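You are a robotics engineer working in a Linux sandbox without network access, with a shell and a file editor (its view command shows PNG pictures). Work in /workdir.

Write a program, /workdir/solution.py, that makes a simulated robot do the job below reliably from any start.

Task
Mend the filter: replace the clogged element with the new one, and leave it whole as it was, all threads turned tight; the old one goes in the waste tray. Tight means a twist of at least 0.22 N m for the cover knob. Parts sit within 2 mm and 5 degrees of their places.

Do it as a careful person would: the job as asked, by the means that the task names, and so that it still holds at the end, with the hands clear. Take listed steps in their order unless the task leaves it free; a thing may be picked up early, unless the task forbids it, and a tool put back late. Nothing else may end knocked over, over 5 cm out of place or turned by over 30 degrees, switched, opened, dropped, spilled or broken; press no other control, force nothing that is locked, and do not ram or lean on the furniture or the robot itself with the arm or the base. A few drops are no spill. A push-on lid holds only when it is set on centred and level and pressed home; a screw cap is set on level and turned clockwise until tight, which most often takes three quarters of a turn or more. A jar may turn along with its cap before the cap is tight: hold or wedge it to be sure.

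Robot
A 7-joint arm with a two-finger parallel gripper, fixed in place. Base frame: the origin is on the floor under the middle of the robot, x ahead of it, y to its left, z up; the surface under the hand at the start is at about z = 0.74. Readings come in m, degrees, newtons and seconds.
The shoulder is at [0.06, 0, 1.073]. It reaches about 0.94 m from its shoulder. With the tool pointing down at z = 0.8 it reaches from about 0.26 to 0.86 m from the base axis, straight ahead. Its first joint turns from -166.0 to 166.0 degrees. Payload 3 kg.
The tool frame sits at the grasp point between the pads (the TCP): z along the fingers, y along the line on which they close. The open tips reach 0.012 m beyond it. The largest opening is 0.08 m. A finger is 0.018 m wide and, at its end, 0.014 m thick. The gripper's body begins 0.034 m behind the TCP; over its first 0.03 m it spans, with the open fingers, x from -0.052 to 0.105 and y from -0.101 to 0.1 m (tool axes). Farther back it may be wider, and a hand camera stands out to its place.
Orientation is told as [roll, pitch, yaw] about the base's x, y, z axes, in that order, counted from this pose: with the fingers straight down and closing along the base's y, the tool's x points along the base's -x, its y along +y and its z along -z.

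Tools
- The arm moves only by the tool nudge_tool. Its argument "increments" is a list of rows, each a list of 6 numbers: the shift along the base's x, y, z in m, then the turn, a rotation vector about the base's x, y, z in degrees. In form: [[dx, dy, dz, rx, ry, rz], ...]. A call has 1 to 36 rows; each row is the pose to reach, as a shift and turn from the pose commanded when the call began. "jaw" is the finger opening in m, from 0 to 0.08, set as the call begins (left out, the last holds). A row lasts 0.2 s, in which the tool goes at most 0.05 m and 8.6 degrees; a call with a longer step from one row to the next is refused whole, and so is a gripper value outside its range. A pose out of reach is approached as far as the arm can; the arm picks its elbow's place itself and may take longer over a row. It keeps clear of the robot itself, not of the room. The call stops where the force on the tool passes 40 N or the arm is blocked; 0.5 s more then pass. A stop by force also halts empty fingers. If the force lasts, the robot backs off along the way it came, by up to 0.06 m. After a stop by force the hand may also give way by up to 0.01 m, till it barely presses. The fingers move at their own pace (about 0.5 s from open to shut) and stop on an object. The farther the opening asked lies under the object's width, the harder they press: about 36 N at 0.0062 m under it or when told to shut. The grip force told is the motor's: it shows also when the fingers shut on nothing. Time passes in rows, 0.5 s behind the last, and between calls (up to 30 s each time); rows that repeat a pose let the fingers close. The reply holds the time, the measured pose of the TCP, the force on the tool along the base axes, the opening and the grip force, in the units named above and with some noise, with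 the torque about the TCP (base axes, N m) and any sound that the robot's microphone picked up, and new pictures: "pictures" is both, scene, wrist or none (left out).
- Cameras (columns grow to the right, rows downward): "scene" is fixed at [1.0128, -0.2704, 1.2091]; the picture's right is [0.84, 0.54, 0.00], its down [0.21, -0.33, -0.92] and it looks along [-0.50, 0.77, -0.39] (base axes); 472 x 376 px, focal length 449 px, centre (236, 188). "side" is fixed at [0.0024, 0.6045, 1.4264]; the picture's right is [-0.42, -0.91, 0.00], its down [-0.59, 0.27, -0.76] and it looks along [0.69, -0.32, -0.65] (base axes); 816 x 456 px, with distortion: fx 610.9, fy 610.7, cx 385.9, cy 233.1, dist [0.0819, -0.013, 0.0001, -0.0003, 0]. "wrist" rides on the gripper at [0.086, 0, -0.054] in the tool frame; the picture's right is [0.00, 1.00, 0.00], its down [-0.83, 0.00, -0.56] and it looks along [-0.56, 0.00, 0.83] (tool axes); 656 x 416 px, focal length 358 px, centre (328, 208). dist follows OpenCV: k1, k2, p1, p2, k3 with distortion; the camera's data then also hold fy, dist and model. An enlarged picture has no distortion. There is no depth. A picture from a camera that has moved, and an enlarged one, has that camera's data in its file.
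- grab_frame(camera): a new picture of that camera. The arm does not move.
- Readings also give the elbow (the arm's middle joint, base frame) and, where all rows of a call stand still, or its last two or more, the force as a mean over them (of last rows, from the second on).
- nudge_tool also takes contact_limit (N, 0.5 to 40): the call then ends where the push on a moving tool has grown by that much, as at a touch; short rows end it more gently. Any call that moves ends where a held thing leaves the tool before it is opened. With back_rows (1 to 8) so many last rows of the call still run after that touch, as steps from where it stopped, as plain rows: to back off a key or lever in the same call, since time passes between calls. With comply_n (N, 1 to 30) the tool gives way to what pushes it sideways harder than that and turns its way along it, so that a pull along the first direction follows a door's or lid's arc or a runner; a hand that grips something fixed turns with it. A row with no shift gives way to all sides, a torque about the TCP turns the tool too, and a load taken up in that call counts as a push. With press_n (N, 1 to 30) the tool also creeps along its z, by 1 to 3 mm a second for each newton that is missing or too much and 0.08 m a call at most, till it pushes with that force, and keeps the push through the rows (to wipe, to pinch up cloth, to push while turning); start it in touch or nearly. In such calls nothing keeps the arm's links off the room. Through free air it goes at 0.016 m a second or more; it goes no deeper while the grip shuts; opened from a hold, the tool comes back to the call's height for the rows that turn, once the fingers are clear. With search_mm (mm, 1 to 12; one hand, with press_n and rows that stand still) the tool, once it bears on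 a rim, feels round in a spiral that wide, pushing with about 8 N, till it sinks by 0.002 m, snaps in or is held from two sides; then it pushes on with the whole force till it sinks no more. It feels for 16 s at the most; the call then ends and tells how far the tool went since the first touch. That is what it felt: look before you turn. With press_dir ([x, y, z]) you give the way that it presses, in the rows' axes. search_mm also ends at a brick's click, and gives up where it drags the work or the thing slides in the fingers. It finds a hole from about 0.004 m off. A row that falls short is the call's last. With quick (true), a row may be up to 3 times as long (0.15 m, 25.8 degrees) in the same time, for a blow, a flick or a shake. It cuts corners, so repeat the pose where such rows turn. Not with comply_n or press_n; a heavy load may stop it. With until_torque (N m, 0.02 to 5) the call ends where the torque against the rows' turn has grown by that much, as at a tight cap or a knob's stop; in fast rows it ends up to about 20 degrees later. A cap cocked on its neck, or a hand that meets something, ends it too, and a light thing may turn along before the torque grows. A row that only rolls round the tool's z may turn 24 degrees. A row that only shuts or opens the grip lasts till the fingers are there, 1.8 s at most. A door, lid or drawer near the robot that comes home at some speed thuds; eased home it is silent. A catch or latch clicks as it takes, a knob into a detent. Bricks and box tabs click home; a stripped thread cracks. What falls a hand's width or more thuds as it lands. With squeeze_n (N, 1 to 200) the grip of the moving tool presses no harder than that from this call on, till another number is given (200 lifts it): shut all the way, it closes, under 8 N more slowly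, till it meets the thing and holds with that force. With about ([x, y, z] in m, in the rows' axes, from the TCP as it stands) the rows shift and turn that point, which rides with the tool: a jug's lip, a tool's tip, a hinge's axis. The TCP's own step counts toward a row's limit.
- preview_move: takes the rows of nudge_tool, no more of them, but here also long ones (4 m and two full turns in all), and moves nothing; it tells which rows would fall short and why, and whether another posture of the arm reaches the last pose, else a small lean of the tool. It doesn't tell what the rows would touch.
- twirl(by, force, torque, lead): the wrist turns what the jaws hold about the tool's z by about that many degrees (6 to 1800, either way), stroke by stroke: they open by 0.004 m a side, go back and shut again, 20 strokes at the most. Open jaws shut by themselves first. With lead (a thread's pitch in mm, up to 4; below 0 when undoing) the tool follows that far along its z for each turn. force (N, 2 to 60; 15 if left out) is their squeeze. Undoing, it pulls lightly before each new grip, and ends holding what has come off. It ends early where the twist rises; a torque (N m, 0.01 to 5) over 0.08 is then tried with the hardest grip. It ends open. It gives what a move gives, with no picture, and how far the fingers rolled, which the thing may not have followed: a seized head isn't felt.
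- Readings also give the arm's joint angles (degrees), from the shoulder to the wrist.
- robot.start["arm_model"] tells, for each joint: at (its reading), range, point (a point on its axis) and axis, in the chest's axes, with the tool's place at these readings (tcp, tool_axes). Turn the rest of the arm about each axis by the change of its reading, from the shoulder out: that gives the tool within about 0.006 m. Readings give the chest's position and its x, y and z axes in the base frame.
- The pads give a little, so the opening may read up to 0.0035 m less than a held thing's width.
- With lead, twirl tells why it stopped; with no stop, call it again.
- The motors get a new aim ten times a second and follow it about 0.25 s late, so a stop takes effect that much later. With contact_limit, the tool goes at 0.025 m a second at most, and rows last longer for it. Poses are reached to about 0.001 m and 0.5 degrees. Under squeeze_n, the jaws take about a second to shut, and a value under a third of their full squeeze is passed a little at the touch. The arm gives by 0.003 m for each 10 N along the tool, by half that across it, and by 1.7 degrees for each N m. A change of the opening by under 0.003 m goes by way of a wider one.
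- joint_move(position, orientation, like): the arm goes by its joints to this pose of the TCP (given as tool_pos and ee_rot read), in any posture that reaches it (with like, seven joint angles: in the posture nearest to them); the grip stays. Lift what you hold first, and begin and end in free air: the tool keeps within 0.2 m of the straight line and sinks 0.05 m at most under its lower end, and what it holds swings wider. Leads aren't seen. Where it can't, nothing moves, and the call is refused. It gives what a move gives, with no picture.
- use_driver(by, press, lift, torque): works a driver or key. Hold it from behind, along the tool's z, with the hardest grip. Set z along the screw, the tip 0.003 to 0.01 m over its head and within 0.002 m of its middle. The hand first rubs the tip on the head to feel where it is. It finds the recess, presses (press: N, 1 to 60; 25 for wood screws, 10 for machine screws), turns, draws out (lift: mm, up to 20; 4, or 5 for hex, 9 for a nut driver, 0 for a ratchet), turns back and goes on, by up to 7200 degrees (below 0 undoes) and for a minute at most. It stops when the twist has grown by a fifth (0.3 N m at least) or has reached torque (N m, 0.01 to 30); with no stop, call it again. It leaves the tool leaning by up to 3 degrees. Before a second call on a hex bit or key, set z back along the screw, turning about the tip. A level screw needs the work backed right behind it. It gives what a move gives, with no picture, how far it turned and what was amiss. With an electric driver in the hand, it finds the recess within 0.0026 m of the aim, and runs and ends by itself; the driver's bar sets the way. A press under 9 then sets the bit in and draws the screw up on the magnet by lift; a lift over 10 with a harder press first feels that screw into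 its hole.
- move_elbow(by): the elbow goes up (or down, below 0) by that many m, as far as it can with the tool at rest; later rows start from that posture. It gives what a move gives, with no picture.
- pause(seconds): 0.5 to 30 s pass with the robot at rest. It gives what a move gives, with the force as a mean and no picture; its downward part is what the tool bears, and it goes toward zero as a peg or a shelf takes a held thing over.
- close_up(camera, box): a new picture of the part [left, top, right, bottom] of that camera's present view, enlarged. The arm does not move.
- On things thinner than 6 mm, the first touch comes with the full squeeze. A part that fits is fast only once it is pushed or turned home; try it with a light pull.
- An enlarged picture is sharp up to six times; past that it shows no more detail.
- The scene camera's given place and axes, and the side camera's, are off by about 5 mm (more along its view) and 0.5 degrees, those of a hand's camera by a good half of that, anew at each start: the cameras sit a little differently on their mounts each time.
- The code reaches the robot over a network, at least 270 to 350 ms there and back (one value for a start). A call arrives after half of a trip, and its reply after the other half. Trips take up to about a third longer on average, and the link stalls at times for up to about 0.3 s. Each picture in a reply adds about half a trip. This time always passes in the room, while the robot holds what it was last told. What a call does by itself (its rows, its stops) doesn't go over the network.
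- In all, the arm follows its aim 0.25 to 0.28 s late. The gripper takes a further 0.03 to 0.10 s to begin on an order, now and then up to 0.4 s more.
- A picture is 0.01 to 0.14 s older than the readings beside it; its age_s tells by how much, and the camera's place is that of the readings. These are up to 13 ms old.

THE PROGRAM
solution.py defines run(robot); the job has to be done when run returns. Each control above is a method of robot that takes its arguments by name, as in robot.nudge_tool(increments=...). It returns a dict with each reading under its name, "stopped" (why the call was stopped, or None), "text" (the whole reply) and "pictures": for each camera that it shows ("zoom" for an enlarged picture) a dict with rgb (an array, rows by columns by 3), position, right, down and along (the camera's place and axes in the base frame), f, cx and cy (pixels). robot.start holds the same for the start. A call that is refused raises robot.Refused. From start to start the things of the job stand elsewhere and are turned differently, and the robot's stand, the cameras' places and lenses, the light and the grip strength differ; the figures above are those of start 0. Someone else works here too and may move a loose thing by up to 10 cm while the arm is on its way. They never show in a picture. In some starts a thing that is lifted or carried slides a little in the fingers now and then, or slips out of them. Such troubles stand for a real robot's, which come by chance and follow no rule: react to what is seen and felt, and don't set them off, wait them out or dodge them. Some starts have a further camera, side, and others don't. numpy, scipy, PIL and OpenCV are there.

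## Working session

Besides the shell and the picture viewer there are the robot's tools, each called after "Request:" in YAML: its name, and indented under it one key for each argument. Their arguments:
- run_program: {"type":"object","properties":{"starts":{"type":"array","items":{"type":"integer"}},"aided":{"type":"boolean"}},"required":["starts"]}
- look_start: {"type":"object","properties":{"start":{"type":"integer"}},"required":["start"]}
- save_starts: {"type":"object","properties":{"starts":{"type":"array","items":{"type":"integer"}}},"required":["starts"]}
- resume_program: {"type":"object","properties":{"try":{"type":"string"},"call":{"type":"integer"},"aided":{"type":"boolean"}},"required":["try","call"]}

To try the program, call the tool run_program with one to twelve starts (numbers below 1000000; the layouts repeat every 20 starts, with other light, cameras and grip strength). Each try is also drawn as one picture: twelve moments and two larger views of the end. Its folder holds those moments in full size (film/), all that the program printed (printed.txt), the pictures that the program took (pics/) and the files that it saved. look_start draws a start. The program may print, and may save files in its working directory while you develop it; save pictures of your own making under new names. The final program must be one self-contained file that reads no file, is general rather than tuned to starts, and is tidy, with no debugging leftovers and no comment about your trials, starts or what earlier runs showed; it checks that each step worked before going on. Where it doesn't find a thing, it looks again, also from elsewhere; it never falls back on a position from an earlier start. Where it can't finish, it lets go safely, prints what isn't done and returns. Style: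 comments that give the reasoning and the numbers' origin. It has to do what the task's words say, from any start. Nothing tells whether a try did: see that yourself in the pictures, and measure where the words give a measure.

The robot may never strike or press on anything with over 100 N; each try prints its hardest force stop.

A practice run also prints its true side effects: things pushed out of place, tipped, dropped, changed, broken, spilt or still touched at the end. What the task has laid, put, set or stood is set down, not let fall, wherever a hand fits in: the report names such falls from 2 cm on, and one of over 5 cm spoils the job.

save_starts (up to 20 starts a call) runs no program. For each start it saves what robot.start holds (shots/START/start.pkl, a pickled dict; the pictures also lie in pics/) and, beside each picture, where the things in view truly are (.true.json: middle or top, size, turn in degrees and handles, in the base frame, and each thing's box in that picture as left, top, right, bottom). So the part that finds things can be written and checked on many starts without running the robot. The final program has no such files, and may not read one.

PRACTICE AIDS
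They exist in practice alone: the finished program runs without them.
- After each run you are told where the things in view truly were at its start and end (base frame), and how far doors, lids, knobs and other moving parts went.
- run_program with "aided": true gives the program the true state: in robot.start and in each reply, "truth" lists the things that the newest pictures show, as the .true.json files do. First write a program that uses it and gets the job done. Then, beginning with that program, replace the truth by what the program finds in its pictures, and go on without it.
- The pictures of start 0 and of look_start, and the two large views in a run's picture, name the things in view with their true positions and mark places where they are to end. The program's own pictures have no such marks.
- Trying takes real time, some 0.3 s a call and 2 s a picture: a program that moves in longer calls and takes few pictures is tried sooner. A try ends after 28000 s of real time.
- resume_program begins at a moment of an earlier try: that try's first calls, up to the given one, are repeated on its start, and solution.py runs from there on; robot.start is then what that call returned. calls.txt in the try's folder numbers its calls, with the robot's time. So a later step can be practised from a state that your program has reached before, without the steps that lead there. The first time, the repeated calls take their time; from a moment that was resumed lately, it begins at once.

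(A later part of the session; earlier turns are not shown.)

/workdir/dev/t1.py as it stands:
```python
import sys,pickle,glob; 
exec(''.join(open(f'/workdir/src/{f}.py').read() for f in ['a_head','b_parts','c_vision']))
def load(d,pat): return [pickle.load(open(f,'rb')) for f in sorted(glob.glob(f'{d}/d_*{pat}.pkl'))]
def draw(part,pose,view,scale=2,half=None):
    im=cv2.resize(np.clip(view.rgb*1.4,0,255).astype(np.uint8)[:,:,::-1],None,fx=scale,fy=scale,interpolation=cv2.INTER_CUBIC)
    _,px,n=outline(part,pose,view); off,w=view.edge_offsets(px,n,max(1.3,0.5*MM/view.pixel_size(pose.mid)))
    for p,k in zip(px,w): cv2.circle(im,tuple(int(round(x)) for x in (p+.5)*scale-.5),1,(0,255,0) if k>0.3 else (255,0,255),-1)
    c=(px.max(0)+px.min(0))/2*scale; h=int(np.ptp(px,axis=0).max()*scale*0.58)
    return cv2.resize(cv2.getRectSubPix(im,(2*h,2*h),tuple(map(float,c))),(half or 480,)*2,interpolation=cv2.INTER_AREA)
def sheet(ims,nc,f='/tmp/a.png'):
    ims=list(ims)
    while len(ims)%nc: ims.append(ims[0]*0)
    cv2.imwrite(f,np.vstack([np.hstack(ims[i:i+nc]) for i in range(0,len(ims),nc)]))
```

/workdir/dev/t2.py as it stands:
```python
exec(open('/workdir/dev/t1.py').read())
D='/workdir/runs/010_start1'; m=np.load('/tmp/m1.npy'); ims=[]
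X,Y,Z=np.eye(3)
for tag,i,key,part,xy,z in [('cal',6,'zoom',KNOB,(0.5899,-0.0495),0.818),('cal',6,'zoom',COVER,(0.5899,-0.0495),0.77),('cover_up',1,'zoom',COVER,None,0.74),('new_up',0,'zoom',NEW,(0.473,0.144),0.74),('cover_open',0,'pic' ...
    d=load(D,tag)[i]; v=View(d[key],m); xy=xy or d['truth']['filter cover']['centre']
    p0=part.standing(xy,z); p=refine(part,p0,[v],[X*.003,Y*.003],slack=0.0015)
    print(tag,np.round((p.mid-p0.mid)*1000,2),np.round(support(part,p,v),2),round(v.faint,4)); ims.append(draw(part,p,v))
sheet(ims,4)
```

```bash
cd /workdir; ls; wc -l src/*.py *.py; cat src/a_head.py src/b_parts.py src/c_vision.py
```

```text
dev
pics
runs
shots
solution.py
src
start0
   62 src/a_head.py
   71 src/b_parts.py
  217 src/c_vision.py
  105 solution.py
  455 total
"""Replace the clogged element of a coolant filter.

The leaflet gives the build: element over the centre stud, cover over the
element, knob screwed onto the stud.  So: undo the knob, put knob and cover
aside, stand the old element in the tray, and build up again with the new one.

All four loose parts are bodies of revolution, so one edge model finds them on
the bench, on the stud and between the fingers.  Every part is looked at again
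just before the fingers shut and just before it is fitted, because it may have
been moved or may have slid.  A dropped part is searched for, and stood up
again if it lies.  Lengths are in m, forces in N, angles in degrees.
"""
import math
from collections import namedtuple
from functools import cached_property

import cv2
import numpy as np
from scipy.ndimage import map_coordinates
from scipy.optimize import least_squares
from scipy.spatial.transform import Rotation

MM = 0.001
UP = np.array([0.0, 0.0, 1.0])

# The middle of a part and the direction from its foot to its top.
Pose = namedtuple("Pose", "mid axis")


def unit(v):
    return v / np.maximum(np.linalg.norm(v, axis=-1, keepdims=True), 1e-9)


def heading(yaw):
    return np.array([math.cos(math.radians(yaw)), math.sin(math.radians(yaw)), 0.0])


def bearing(v):
    return math.degrees(math.atan2(v[1], v[0]))


def wrap(angle):
    return (angle + 180) % 360 - 180


def tilt(axis):
    return math.degrees(math.acos(np.clip(axis[2], -1, 1)))


def at_height(p, z):
    return np.array([p[0], p[1], z])


def apart(p, q):
    """Level distance between two points."""
    return math.hypot(p[0] - q[0], p[1] - q[1])


def grid(*axes):
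    return np.stack(np.meshgrid(*axes, indexing="ij"), -1).reshape(-1, len(axes))


# ---------------------------------------------------------------- the parts

class Part:
    """A body of revolution, given in mm as (radius, height above its foot).

    outer and bore are its profile, rings the circles that show as edges and
    walls (radius, from, to) the cylinders whose sides show as its outline.
    """

    def __init__(self, name, colour, outer, bore, rings, walls, grip_at=0.0):
        self.name, self.colour = name, colour
        self.outer, self.bore = np.array(outer) * MM, np.array(bore) * MM
        self.rings, self.walls = np.array(rings) * MM, np.array(walls) * MM
        self.radius, self.height = self.outer.max(0)
        self.grip_at = grip_at * MM         # height of the TCP over the foot

    def edges(self, out, above, spacing):
        """Edge points and their tangents, as an eye at (out, 0, above) sees
        them.  The origin is the part's middle, z its axis."""
        points, tangents = [], []
        for r, z in self.rings:
            a = np.linspace(0, 2 * np.pi, max(12, int(2 * np.pi * r / spacing)), endpoint=False)
            points.append(np.c_[r * np.cos(a), r * np.sin(a), z + 0 * a])
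            tangents.append(np.c_[-np.sin(a), np.cos(a), 0 * a])
        for r, low, high in self.walls[self.walls[:, 0] < out]:
            z = np.arange(low + spacing / 2, high, spacing)
            for a in (math.acos(r / out), -math.acos(r / out)):
                points.append(np.c_[r * math.cos(a) + 0 * z, r * math.sin(a) + 0 * z, z])
                tangents.append(np.tile(UP, (len(z), 1)))
        points, tangents = np.vstack(points), np.vstack(tangents)
        # A point is hidden if its line of sight runs through the material.
        sight = unit([out, 0, above + self.height / 2] - points)
        probe = points[:, None] + sight[:, None] * np.geomspace(1.5 * MM, 0.07, 24)[:, None]
        r, z = np.hypot(probe[..., 0], probe[..., 1]), probe[..., 2]
        solid = ((r < np.interp(z, *self.outer.T[::-1], left=0, right=0) - 0.1 * MM)
                 & (r > np.interp(z, *self.bore.T[::-1]) + 0.1 * MM))
        seen = ~solid.any(1)
        return points[seen] - UP * self.height / 2, tangents[seen]

    def depth(self, axis):
        """How far the part's lowest point lies under its middle."""
        c = np.asarray(axis)[..., 2:]
        r, z = self.outer.T
        return (r * np.sqrt(np.maximum(1 - c * c, 0)) - (z - self.height / 2) * c).max(-1)

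    def standing(self, xy, z):
        return Pose(at_height(xy, z + self.height / 2), UP)


def element(name, colour):
    return Part(name, colour,
                outer=[(19.2, 0), (20, 0.8), (20, 45.2), (19.2, 46)],
                bore=[(11.5, 0), (9.5, 2), (9.5, 44), (11.5, 46)],
                rings=[(19.8, 0.5), (20, 4), (20, 42), (19.8, 45.5), (9.5, 2), (9.5, 44)],
                walls=[(19.7, 0, 46)], grip_at=41)


# The sizes were measured in enlarged pictures of the parts.
OLD, NEW = element("clogged element", "dark"), element("new element", "pleated")
COVER = Part("cover", "metal",
             outer=[(30, 0), (30, 38.5), (28.5, 40), (14, 40.01), (14, 47), (13, 48)],
             bore=[(27, 0), (27, 36), (4.5, 36.01), (4.5, 47), (5.5, 48)],
             rings=[(30, 0), (27, 0), (30, 34), (30, 38.5), (14, 40), (14, 47), (4.5, 47)],
             walls=[(30, 0, 38.5), (14, 40, 47)], grip_at=38)
KNOB = Part("knob", "red",
            outer=[(12, 0), (12, 11), (18, 11.01), (18, 29), (17, 30)],
            bore=[(5, 0), (4, 1), (4, 29), (5, 30)],
            rings=[(12, 0), (4, 1), (17.8, 11), (17.8, 29.5), (4, 29)],
            walls=[(12, 0, 11), (17.8, 11, 29)], grip_at=23)


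# ------------------------------------------------------------------- seeing

class View:
    """One picture.  mount is the camera's error of place and turn, in its own
    axes; hidden are clouds of points (the fingers) that block the view."""

    def __init__(self, picture, mount=np.zeros(6), hidden=()):
        self.picture, self.rgb = picture, picture["rgb"].astype(np.float32)
        self.f = picture["f"]
        self.centre = np.array([picture["cx"], picture["cy"]]) - 0.5
        self.hidden = hidden
        self.remount(mount)

    def remount(self, mount):
        given = unit(np.array([self.picture[k] for k in ("right", "down", "along")], float))
        self.eye = self.picture["position"] + mount[:3] @ given
        self.axes = Rotation.from_rotvec(-mount[3:]).as_matrix() @ given
        return self

    def project(self, points):
        q = (points - self.eye) @ self.axes.T
        return q[..., :2] / np.maximum(q[..., 2:], 0.01) * self.f + self.centre

    def on_plane(self, pixels, z):
        """Where the pixels' lines of sight meet the level z."""
        xy = (np.asarray(pixels, float) - self.centre) / self.f
        rays = xy @ self.axes[:2] + self.axes[2]
        return self.eye + rays * (z - self.eye[2]) / np.minimum(rays[..., 2:], -1e-3)

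    def pixel_size(self, point):
        return max((point - self.eye) @ self.axes[2], 0.01) / self.f

    def sample(self, image, pixels, order=0):
        return map_coordinates(image, [pixels[..., 1], pixels[..., 0]], order=order)

    def cover_up(self, mask, points, value):
        hull = cv2.convexHull(np.round(self.project(points)).astype(np.int32))
        cv2.fillConvexPoly(mask, hull, value)

    @cached_property
    def clear(self):
        """1 where the picture shows the room and not the fingers."""
        mask = np.ones(self.rgb.shape[:2], np.float32)
        for points in self.hidden:
            self.cover_up(mask, points, 0)
        return cv2.erode(mask, np.ones((5, 5)), borderValue=0)

    @cached_property
    def colours(self):
        """Masks by colour.  Most of any picture is grey bench or wall, so the
        median takes out the colour cast and the brightness."""
        smooth = cv2.GaussianBlur(self.rgb, (0, 0), 0.8) + 2
        plain = smooth[np.ptp(smooth, axis=2) < 0.3 * smooth.max(2)]
        r, g, b = np.moveaxis(smooth / np.median(plain, axis=0), 2, 0)
        top, low = np.maximum(np.maximum(r, g), b), np.minimum(np.minimum(r, g), b)
        warm = g > 1.6 * b
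        masks = {"red": (r > 1.9 * g) & ~warm & (r > 0.3),
                 "orange": (r > 1.55 * g) & warm & (r > 0.6),
                 "yellow": (r > 0.95 * g) & (r < 1.55 * g) & warm & (g > 0.15),
                 "green": (g > 1.25 * r) & (g > 1.05 * b) & (g > 0.2),
                 "paper": (low > 1.25) & (top < 1.35 * low),
                 "metal": (top < 1.45 * low) & (low > 0.35)}
        masks["dark"] = (top < 0.6) & ~masks["green"] & ~masks["yellow"] & ~masks["red"]
        masks["pleated"] = masks["dark"] | masks["yellow"]
        return {name: mask.astype(np.float32) * self.clear for name, mask in masks.items()}

    @cached_property
    def gradients(self):
        """Structure tensor of the log picture, so that shade does not weaken
        an edge: its sum, and the two parts that turn with twice the angle."""
        image = cv2.GaussianBlur(np.log(self.rgb + 20), (0, 0), 0.8)
        gx, gy = cv2.Sobel(image, -1, 1, 0) / 8, cv2.Sobel(image, -1, 0, 1) / 8
        xx, yy, xy = (gx * gx).mean(2), (gy * gy).mean(2), (gx * gy).mean(2)
        return xx + yy, xx - yy, 2 * xy

    @cached_property
    def faint(self):
        """The weakest slope that counts as an edge: well over the grain."""
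        return max(0.010, 2.5 * float(np.sqrt(np.median(self.gradients[0]))))

    @cached_property
    def edge_map(self):
        """0..1 per pixel on thinned edges, and their normals' doubled angle."""
        total, c, s = self.gradients
        slope, doubled = np.sqrt(total), np.arctan2(s, c)
        v, u = np.indices(total.shape, dtype=np.float32)
        du, dv = np.cos(doubled / 2), np.sin(doubled / 2)
        ridge = self.clear > 0
        for side in (1, -1):
            ridge &= slope >= cv2.remap(slope, u + side * du, v + side * dv, cv2.INTER_LINEAR)
        return ridge * np.clip(slope / self.faint - 0.5, 0, 1), doubled

    def near_edges(self, slack):
        """For 12 directions: is such an edge within slack pixels?"""
        strength, doubled = self.edge_map
        disc = cv2.getStructuringElement(cv2.MORPH_ELLIPSE, (2 * slack + 1,) * 2)
        along = [strength * (np.cos(doubled - k * np.pi / 6) > 0.8) for k in range(12)]
        return np.stack([cv2.GaussianBlur(cv2.dilate(a.astype(np.float32), disc), (0, 0), slack / 2)
                         for a in along])

    def edge_offsets(self, pixels, normals, reach):
        """From each pixel along its normal to the likeliest edge of that
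        direction: the offset in pixels, and a weight (0 with no edge)."""
        steps = np.arange(-reach - 1, reach + 1.01, 0.5)
        line = pixels[:, None] + normals[:, None] * steps[:, None]
        total, c, s = (self.sample(g, line, 1) for g in self.gradients)
        nx, ny = normals[:, :1], normals[:, 1:]
        across = (total + c * (nx * nx - ny * ny) + 2 * s * nx * ny) / 2
        slope = np.sqrt(np.maximum(across, 0))
        before, here, after = slope[:, :-2], slope[:, 1:-1], slope[:, 2:]
        peak = (here >= before) & (here > after) & (across > 0.8 * total)[:, 1:-1]
        offset = steps[1:-1] + 0.25 * (before - after) / np.minimum(before - 2 * here + after, -1e-9)
        weight = peak * np.clip(here / self.faint - 0.5, 0, 1) * (abs(offset) <= reach)
        weight = weight * self.sample(self.clear, line[:, 1:-1])
        best = (weight * here ** 0.25 * np.exp(-(offset / reach) ** 2)).argmax(1)
        rows = np.arange(len(best))
        return np.where(weight[rows, best] > 0, offset[rows, best], 0), weight[rows, best]


def facing_eye(mid, axis, eye):
    """The part's axes with x towards the eye, and the eye's x and z in them."""
    above = np.sum((eye - mid) * axis, -1)
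    level = eye - mid - above[..., None] * axis + 1e-7
    x = unit(level)
    return np.stack([x, np.cross(axis, x), axis + 0 * x], -2), np.linalg.norm(level, axis=-1), above


def outline(part, pose, view):
    """Edge points in the part's own axes, their pixels and their normals."""
    axes, out, above = facing_eye(*pose, view.eye)
    local, tangents = part.edges(out, above, 1.5 * MM)
    points = pose.mid + local @ axes
    pixels = view.project(points)
    way = unit(view.project(points + MM * tangents @ axes) - pixels)
    return local, pixels, np.c_[-way[:, 1], way[:, 0]]


def support(part, pose, view):
    """How well a pose explains a picture: the share of its outline that is in
    view, the share of that which lies on edges, the share of the right colour."""
    _, pixels, normals = outline(part, pose, view)
    shown = view.sample(view.clear, pixels) > 0
    if shown.sum() < 20:
        return 0.0, 0.0, 0.0
    reach = max(1.3, 0.5 * MM / view.pixel_size(pose.mid))
    edges = view.edge_offsets(pixels[shown], normals[shown], reach)[1].mean()
    inside = np.zeros_like(view.clear)
    cv2.fillConvexPoly(inside, cv2.convexHull(pixels.astype(np.int32)), 1)
    inside *= view.clear
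    share = {k: float((view.colours[k] * inside).sum() / inside.sum()) for k in (part.colour, "yellow")}
    # Both elements have black ends; only the new one shows yellow pleats.
    if part is NEW and share["yellow"] < 0.04 or part is OLD and share["yellow"] > 0.04:
        return shown.mean(), edges, 0.0
    return shown.mean(), edges, share[part.colour]


def quality(part, pose, views):
    """0..1, from the worst of the views: over GOOD, the part is there."""
    scores = [support(part, pose, view) for view in views]
    return min(min(1, shown / 0.5) * edges * min(1, colour / 0.7) for shown, edges, colour in scores)


def refine(part, pose, views, shifts, turns=(), slack=3 * MM):
    """Slide the model onto the pictures' edges.  shifts and turns are the
    ways it may move, each as long as it is likely to (m, radians)."""
    moves = np.array([[*v, 0, 0, 0] for v in shifts] + [[0, 0, 0, *v] for v in turns], float)

    def moved(x):
        change = x @ moves
        return Pose(pose.mid + change[:3], unit(pose.axis + np.cross(change[3:], pose.axis)))

    def misfit(x, matches):
        trial, errors = moved(x), [2 * x]
        for view, local, targets, normals, weight in matches:
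            pixels = view.project(trial.mid + local @ facing_eye(*trial, view.eye)[0])
            errors.append(np.sum((pixels - targets) * normals, 1) * weight)
        return np.concatenate(errors)

    x = np.zeros(len(moves))
    for narrowing in (1, 0.7, 0.5, 0.35, 0.25, 0.2):
        matches = []
        for view in views:
            reach = max(1.5, slack * narrowing / view.pixel_size(pose.mid))
            local, pixels, normals = outline(part, moved(x), view)
            offset, weight = view.edge_offsets(pixels, normals, reach)
            matches.append((view, local, pixels + normals * offset[:, None], normals, weight * 3 / reach))
        x = least_squares(misfit, x, args=(matches,), loss="cauchy", max_nfev=6).x
    return moved(x)


def rank(part, mids, axes, view, slack, keep):
    """The best few of many poses, none of them close to a better one."""
    size = view.pixel_size(mids.mean(0))
    near = view.near_edges(max(1, round(slack / size)))
    frames, out, above = facing_eye(mids, axes, view.eye)
    # Poses seen under the same angle (in steps of 10 degrees) share an outline.
    angle = np.round(np.degrees(np.arctan2(above, out)) / 10)
    scores = np.zeros(len(mids))
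    for a in np.unique(angle):
        group = np.flatnonzero(angle == a)
        local, tangents = part.edges(np.median(out[group]), np.median(above[group]), 5 * MM)
        for some in np.array_split(group, len(group) // 2000 + 1):
            points = mids[some, None] + local @ frames[some]
            pixels = view.project(points)
            way = view.project(points + MM * tangents @ frames[some]) - pixels
            k = np.round(np.arctan2(way[..., 0], -way[..., 1]) * 12 / np.pi).astype(int) % 12
            u, v = (np.clip(np.round(pixels[..., i]).astype(int), 0, near.shape[2 - i] - 1) for i in (0, 1))
            shown = view.clear[v, u]
            scores[some] = (near[k, v, u] * shown).sum(1) / np.maximum(shown.sum(1), 0.5 * len(local))
    best = []
    while len(best) < keep and scores.max() > 0:
        i = scores.argmax()
        best.append(Pose(mids[i], axes[i]))
        scores[(np.linalg.norm(mids - mids[i], axis=1) < 3 * slack) & (axes @ axes[i] > 0.9)] = 0
    return best
```

```bash
cd /workdir; cat lib0.py; cat t1.py; cat t2.py; cat solution.py | tail -150; ls runs; ls runs/011_start3 | head -100
```

```text
import numpy as np, cv2, math
from scipy.spatial.transform import Rotation as Rot
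class Arm:
    def __init__(s, robot):
        s.r=robot; s.last=robot.start; s.truth={}
        s.note(robot.start); s.sync()
    def sync(s):
        s.aim=s.p; s.aimR=s.R
    def note(s,r):
        if 'tool_pos' in r: s.last=r
        for t in r.get('truth',[]): s.truth[t['name']]=t
        return r
    @property
    def p(s): return np.array(s.last['tool_pos'])
    @property
    def R(s): return Rot.from_euler('xyz',s.last['ee_rot'],degrees=True)
    def log(s,tag,r):
        extra=[l for l in r['text'].split('\n') if not l.startswith(('clock','tool_pos','ee_rot','wrist_force','ft_torque','width','gripper_force','joint angles','elbow','chest','joints allow','stopped'))]
        print(tag,r['clock'],r['tool_pos'],r['ee_rot'],'F',r['wrist_force'],'w',r['width'],r['gripper_force'],'|',(r['stopped'] or '')[:200],extra or '')
    def call(s,name,tag='',**k):
        r=getattr(s.r,name)(**k); s.note(r)
        if 'tool_pos' in r: s.log(name[:5]+' '+tag,r)
        if name=='twirl' or r['stopped'] or 'out of reach' in r['text'] or 'press_n' in k or 'comply_n' in k: s.sync()
        return r
    def go(s,p,yaw=None,step=0.04,hold=0,**k):
        d=np.array(p)-s.aim
        y0=s.aimR.as_euler('xyz',degrees=True)[2]
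        dy=0 if yaw is None else (yaw-y0+180)%360-180
        j7=s.last['joint angles'][6]
        dy=min([dy,dy-360,dy+360],key=lambda x:abs(j7-x+45)) if abs(dy)>30 else dy
        n=int(max(1,math.ceil(np.linalg.norm(d)/step),math.ceil(abs(dy)/7.5)))
        n=min(n,36-hold)
        lev=(Rot.from_euler('z',y0,degrees=True)*s.aimR.inv()).as_rotvec() if yaw is not None else np.zeros(3)
        rows=[]
        for i in range(1,n+1):
            rr=Rot.from_euler('z',dy*i/n,degrees=True)*Rot.from_rotvec(lev*i/n)
            rows.append([float(x) for x in np.r_[d*i/n,rr.as_rotvec(degrees=True)]])
        rows+= [rows[-1]]*hold
        s.aim=np.array(p,float); s.aimR=rr*s.aimR
        return s.call('nudge_tool',tag='go %s'%np.round(p,4),increments=rows,**k)
    def sink(s,xy,zs,gain=0.7,**k):
        for z in zs:
            e=np.array(xy)-s.p[:2]
            r=s.go([*(s.aim[:2]+gain*e),z],step=0.004,**k)
            if r['stopped']: break
        return r
    def still(s,n=3,**k):
        return s.call('nudge_tool',tag='still %s'%k,increments=[[0]*6]*n,**k)
    def show(s,*names):
        for n,t in s.truth.items():
            if not names or n in names: print('    ',[v for k,v in t.items() if k not in ('box',) and (k!='size' or not names)])
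    def snap(s,tag,zoom=None,cam='wrist'):
        import pickle
        r=s.call('grab_frame',camera=cam); pic=r['pictures'][cam]
        s.n=getattr(s,'n',0)+1
        d=dict(tag=tag,pic=pic,truth=dict(s.truth),tool=s.p,rot=s.last['ee_rot'],width=s.last['width'])
        if zoom is not None:
            q=np.array([pic['right'],pic['down'],pic['along']])@(np.array(zoom)-pic['position']); u=q[:2]/q[2]*pic['f']+[pic['cx'],pic['cy']]; h=0.05/q[2]*pic['f']
            d['zoom']=s.call('close_up',camera=cam,box=[int(max(0,u[0]-h)),int(max(0,u[1]-h)),int(min(656,u[0]+h)),int(min(416,u[1]+h))])['pictures']['zoom']
        pickle.dump(d,open('d_%03d_%s.pkl'%(s.n,tag),'wb'))
    def pose(s,p,R,step=0.03,**k):
        d=np.array(p)-s.aim; rv=(R*s.aimR.inv()).as_rotvec(degrees=True)
        n=int(max(1,math.ceil(np.linalg.norm(d)/step),math.ceil(np.linalg.norm(rv)/7)))
        s.aim=np.array(p,float); s.aimR=R
        return s.call('nudge_tool',tag='pose %s'%np.round(p,4),increments=[[float(x) for x in np.r_[d,rv]*i/n] for i in range(1,n+1)],**k)
def run(robot):
    a=Arm(robot)
    T=lambda n: np.array(a.truth[n]['centre'])
    c=T('cover knob')[:2]; yaw=0
    n=np.array([1.,0]); t=np.array([0,1.])
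    Rt=lambda y,p: Rot.from_euler('yz',[p,y],degrees=True)
    def look(tag,P,dist,y,pitch,off=-8):
        R=Rt(y,pitch); al=np.radians(34.2+off); d=R.apply([np.sin(al),0,-np.cos(al)])
        a.pose(np.array(P)-d*dist-R.apply([-0.086,0,0.054]),R); a.snap(tag,zoom=P)
    def views(tag,P):
        for y,p,d in [(0,-15,0.2),(0,-45,0.21),(0,-15,0.2),(70,0,0.19),(0,25,0.18),(-70,0,0.19),(0,0,0.19)]: look(tag,P,d,y,p)
    a.go([*(c-0.05*n),1.06],yaw,jaw=0.08); a.snap('survey')
    views('cal',[*c,0.815]); a.go([*c,0.95],80); look('cal',[*c,0.815],0.19,160,0); a.go([*c,0.95],80)
    a.go([*c,0.90],yaw); a.sink(c,[0.86,0.84]); a.snap('knob_open')
    for i in range(6):
        r=a.call('twirl',by=-1800,force=30,lead=-1.25)
        if r['stopped']: break
    a.go([*c,0.875],step=0.005); a.go([*c,0.875],yaw); a.snap('knob_held')
    def park(name,k,z):
        a.go([*k,a.aim[2]],yaw); a.go([*k,z+0.02]); a.snap(name+'_held'); a.go([*k,z-0.015],contact_limit=3,step=0.003); a.still(3,jaw=0.08); a.go([*k,0.9])
    kk=c-0.13*n+0.08*t; kc=c-0.13*n-0.08*t
    park('knob',kk,0.763); look('knob_up',[*kk,0.755],0.25,0,-25,0); a.go([*kk,0.92],yaw)
    views('cover_on',[*c,0.80])
    a.go([*c,0.90],yaw); a.sink(c,[0.85,0.83,0.808]); a.snap('cover_open'); a.still(5,jaw=0,squeeze_n=30); a.snap('cover_seated')
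    a.go([*c,0.89],step=0.005); a.snap('cover_held'); park('cover',kc,0.778)
    views('old_on',[*c,0.79]); a.go([*c,0.90],yaw)
    e=T('new element')[:2]; views('new_up',[*e,0.775]); a.go([*e,0.92],yaw)
    # lean probes
    q=c-0.1*n+0.3*t
    for y,p in [(0,-20),(0,-30),(0,-40),(90,45),(90,55),(90,65)]:
        a.pose([*q,0.86],Rt(y,0)); a.pose([*q,0.86],Rt(y,p)); a.pose([*q,0.80],Rt(y,p)); print('PROBE',y,p)
        a.pose([*q,0.745],Rt(y,p),step=0.002,contact_limit=3); print('   ',a.last['joint angles'],a.last['ft_torque']); a.snap('probe',cam='scene'); a.go([*q,0.86]); a.pose([*q,0.86],Rt(y,0))
    # lay the parts down
    for name,tag,z in [('cover knob','knob',0.76),('filter cover','cover',0.775),('new element','new',0.77)]:
        k=T(name)[:2]
        a.pose([*k,0.9],Rt(0,0)); a.pose([*k,0.85],Rt(0,-20)); a.pose([*k,z],Rt(0,-20),step=0.01); a.still(5,jaw=0,squeeze_n=30); a.snap(tag+'_heldtilt'); a.go([*k,0.85]); a.pose([*k,0.85],Rt(90,0)); a.pose([*k,0.85],Rt(90,50)); a.snap(tag+'_heldtilt')
        a.go([*k,0.80]); a.go([*k,0.75],step=0.002,contact_limit=3); a.still(4,jaw=0.08); a.go([*k,0.88]); a.pose([*k,0.9],Rt(90,0)); a.snap(tag+'_fell'); a.show(name)
        for y in (90,10,-70): look(tag+'_lying',T(name),0.22,y,0)
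        a.show(name)
    a.go([*(c-0.15*n),1.02],yaw); a.snap('all'); a.snap('all',cam='scene')
002_start0
003_start0
004_start0
005_start0
006_start0
007_start0
008_start0
009_start0
009_start1
009_start10
009_start11
009_start12
009_start13
009_start2
009_start3
009_start5
009_start7
009_start8
009_start9
010_start1
011_start3
calls.txt
d_001_survey.pkl
d_002_cal.pkl
d_003_cal.pkl
d_004_cal.pkl
d_005_cal.pkl
d_006_cal.pkl
d_007_cal.pkl
d_008_cal.pkl
d_009_cal.pkl
d_010_knob_open.pkl
d_011_knob_held.pkl
d_012_knob_held.pkl
d_013_knob_up.pkl
d_014_cover_on.pkl
d_015_cover_on.pkl
d_016_cover_on.pkl
d_017_cover_on.pkl
d_018_cover_on.pkl
d_019_cover_on.pkl
d_020_cover_on.pkl
d_021_cover_open.pkl
d_022_cover_seated.pkl
d_023_cover_held.pkl
d_024_cover_held.pkl
d_025_old_on.pkl
d_026_old_on.pkl
d_027_old_on.pkl
d_028_old_on.pkl
d_029_old_on.pkl
d_030_old_on.pkl
d_031_old_on.pkl
d_032_new_up.pkl
d_033_new_up.pkl
d_034_new_up.pkl
d_035_new_up.pkl
d_036_new_up.pkl
d_037_new_up.pkl
d_038_new_up.pkl
d_039_probe.pkl
d_040_probe.pkl
d_041_probe.pkl
d_042_probe.pkl
d_043_probe.pkl
d_044_probe.pkl
d_045_knob_heldtilt.pkl
d_046_knob_heldtilt.pkl
d_047_knob_fell.pkl
d_048_knob_lying.pkl
d_049_knob_lying.pkl
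d_050_knob_lying.pkl
d_051_cover_heldtilt.pkl
d_052_cover_heldtilt.pkl
d_053_cover_fell.pkl
d_054_cover_lying.pkl
d_055_cover_lying.pkl
d_056_cover_lying.pkl
d_057_new_heldtilt.pkl
d_058_new_heldtilt.pkl
d_059_new_fell.pkl
d_060_new_lying.pkl
d_061_new_lying.pkl
d_062_new_lying.pkl
d_063_all.pkl
d_064_all.pkl
film.png
printed.txt
solution.pycat: lib0.py: No such file or directory
cat: t1.py: No such file or directory
cat: t2.py: No such file or directory
```

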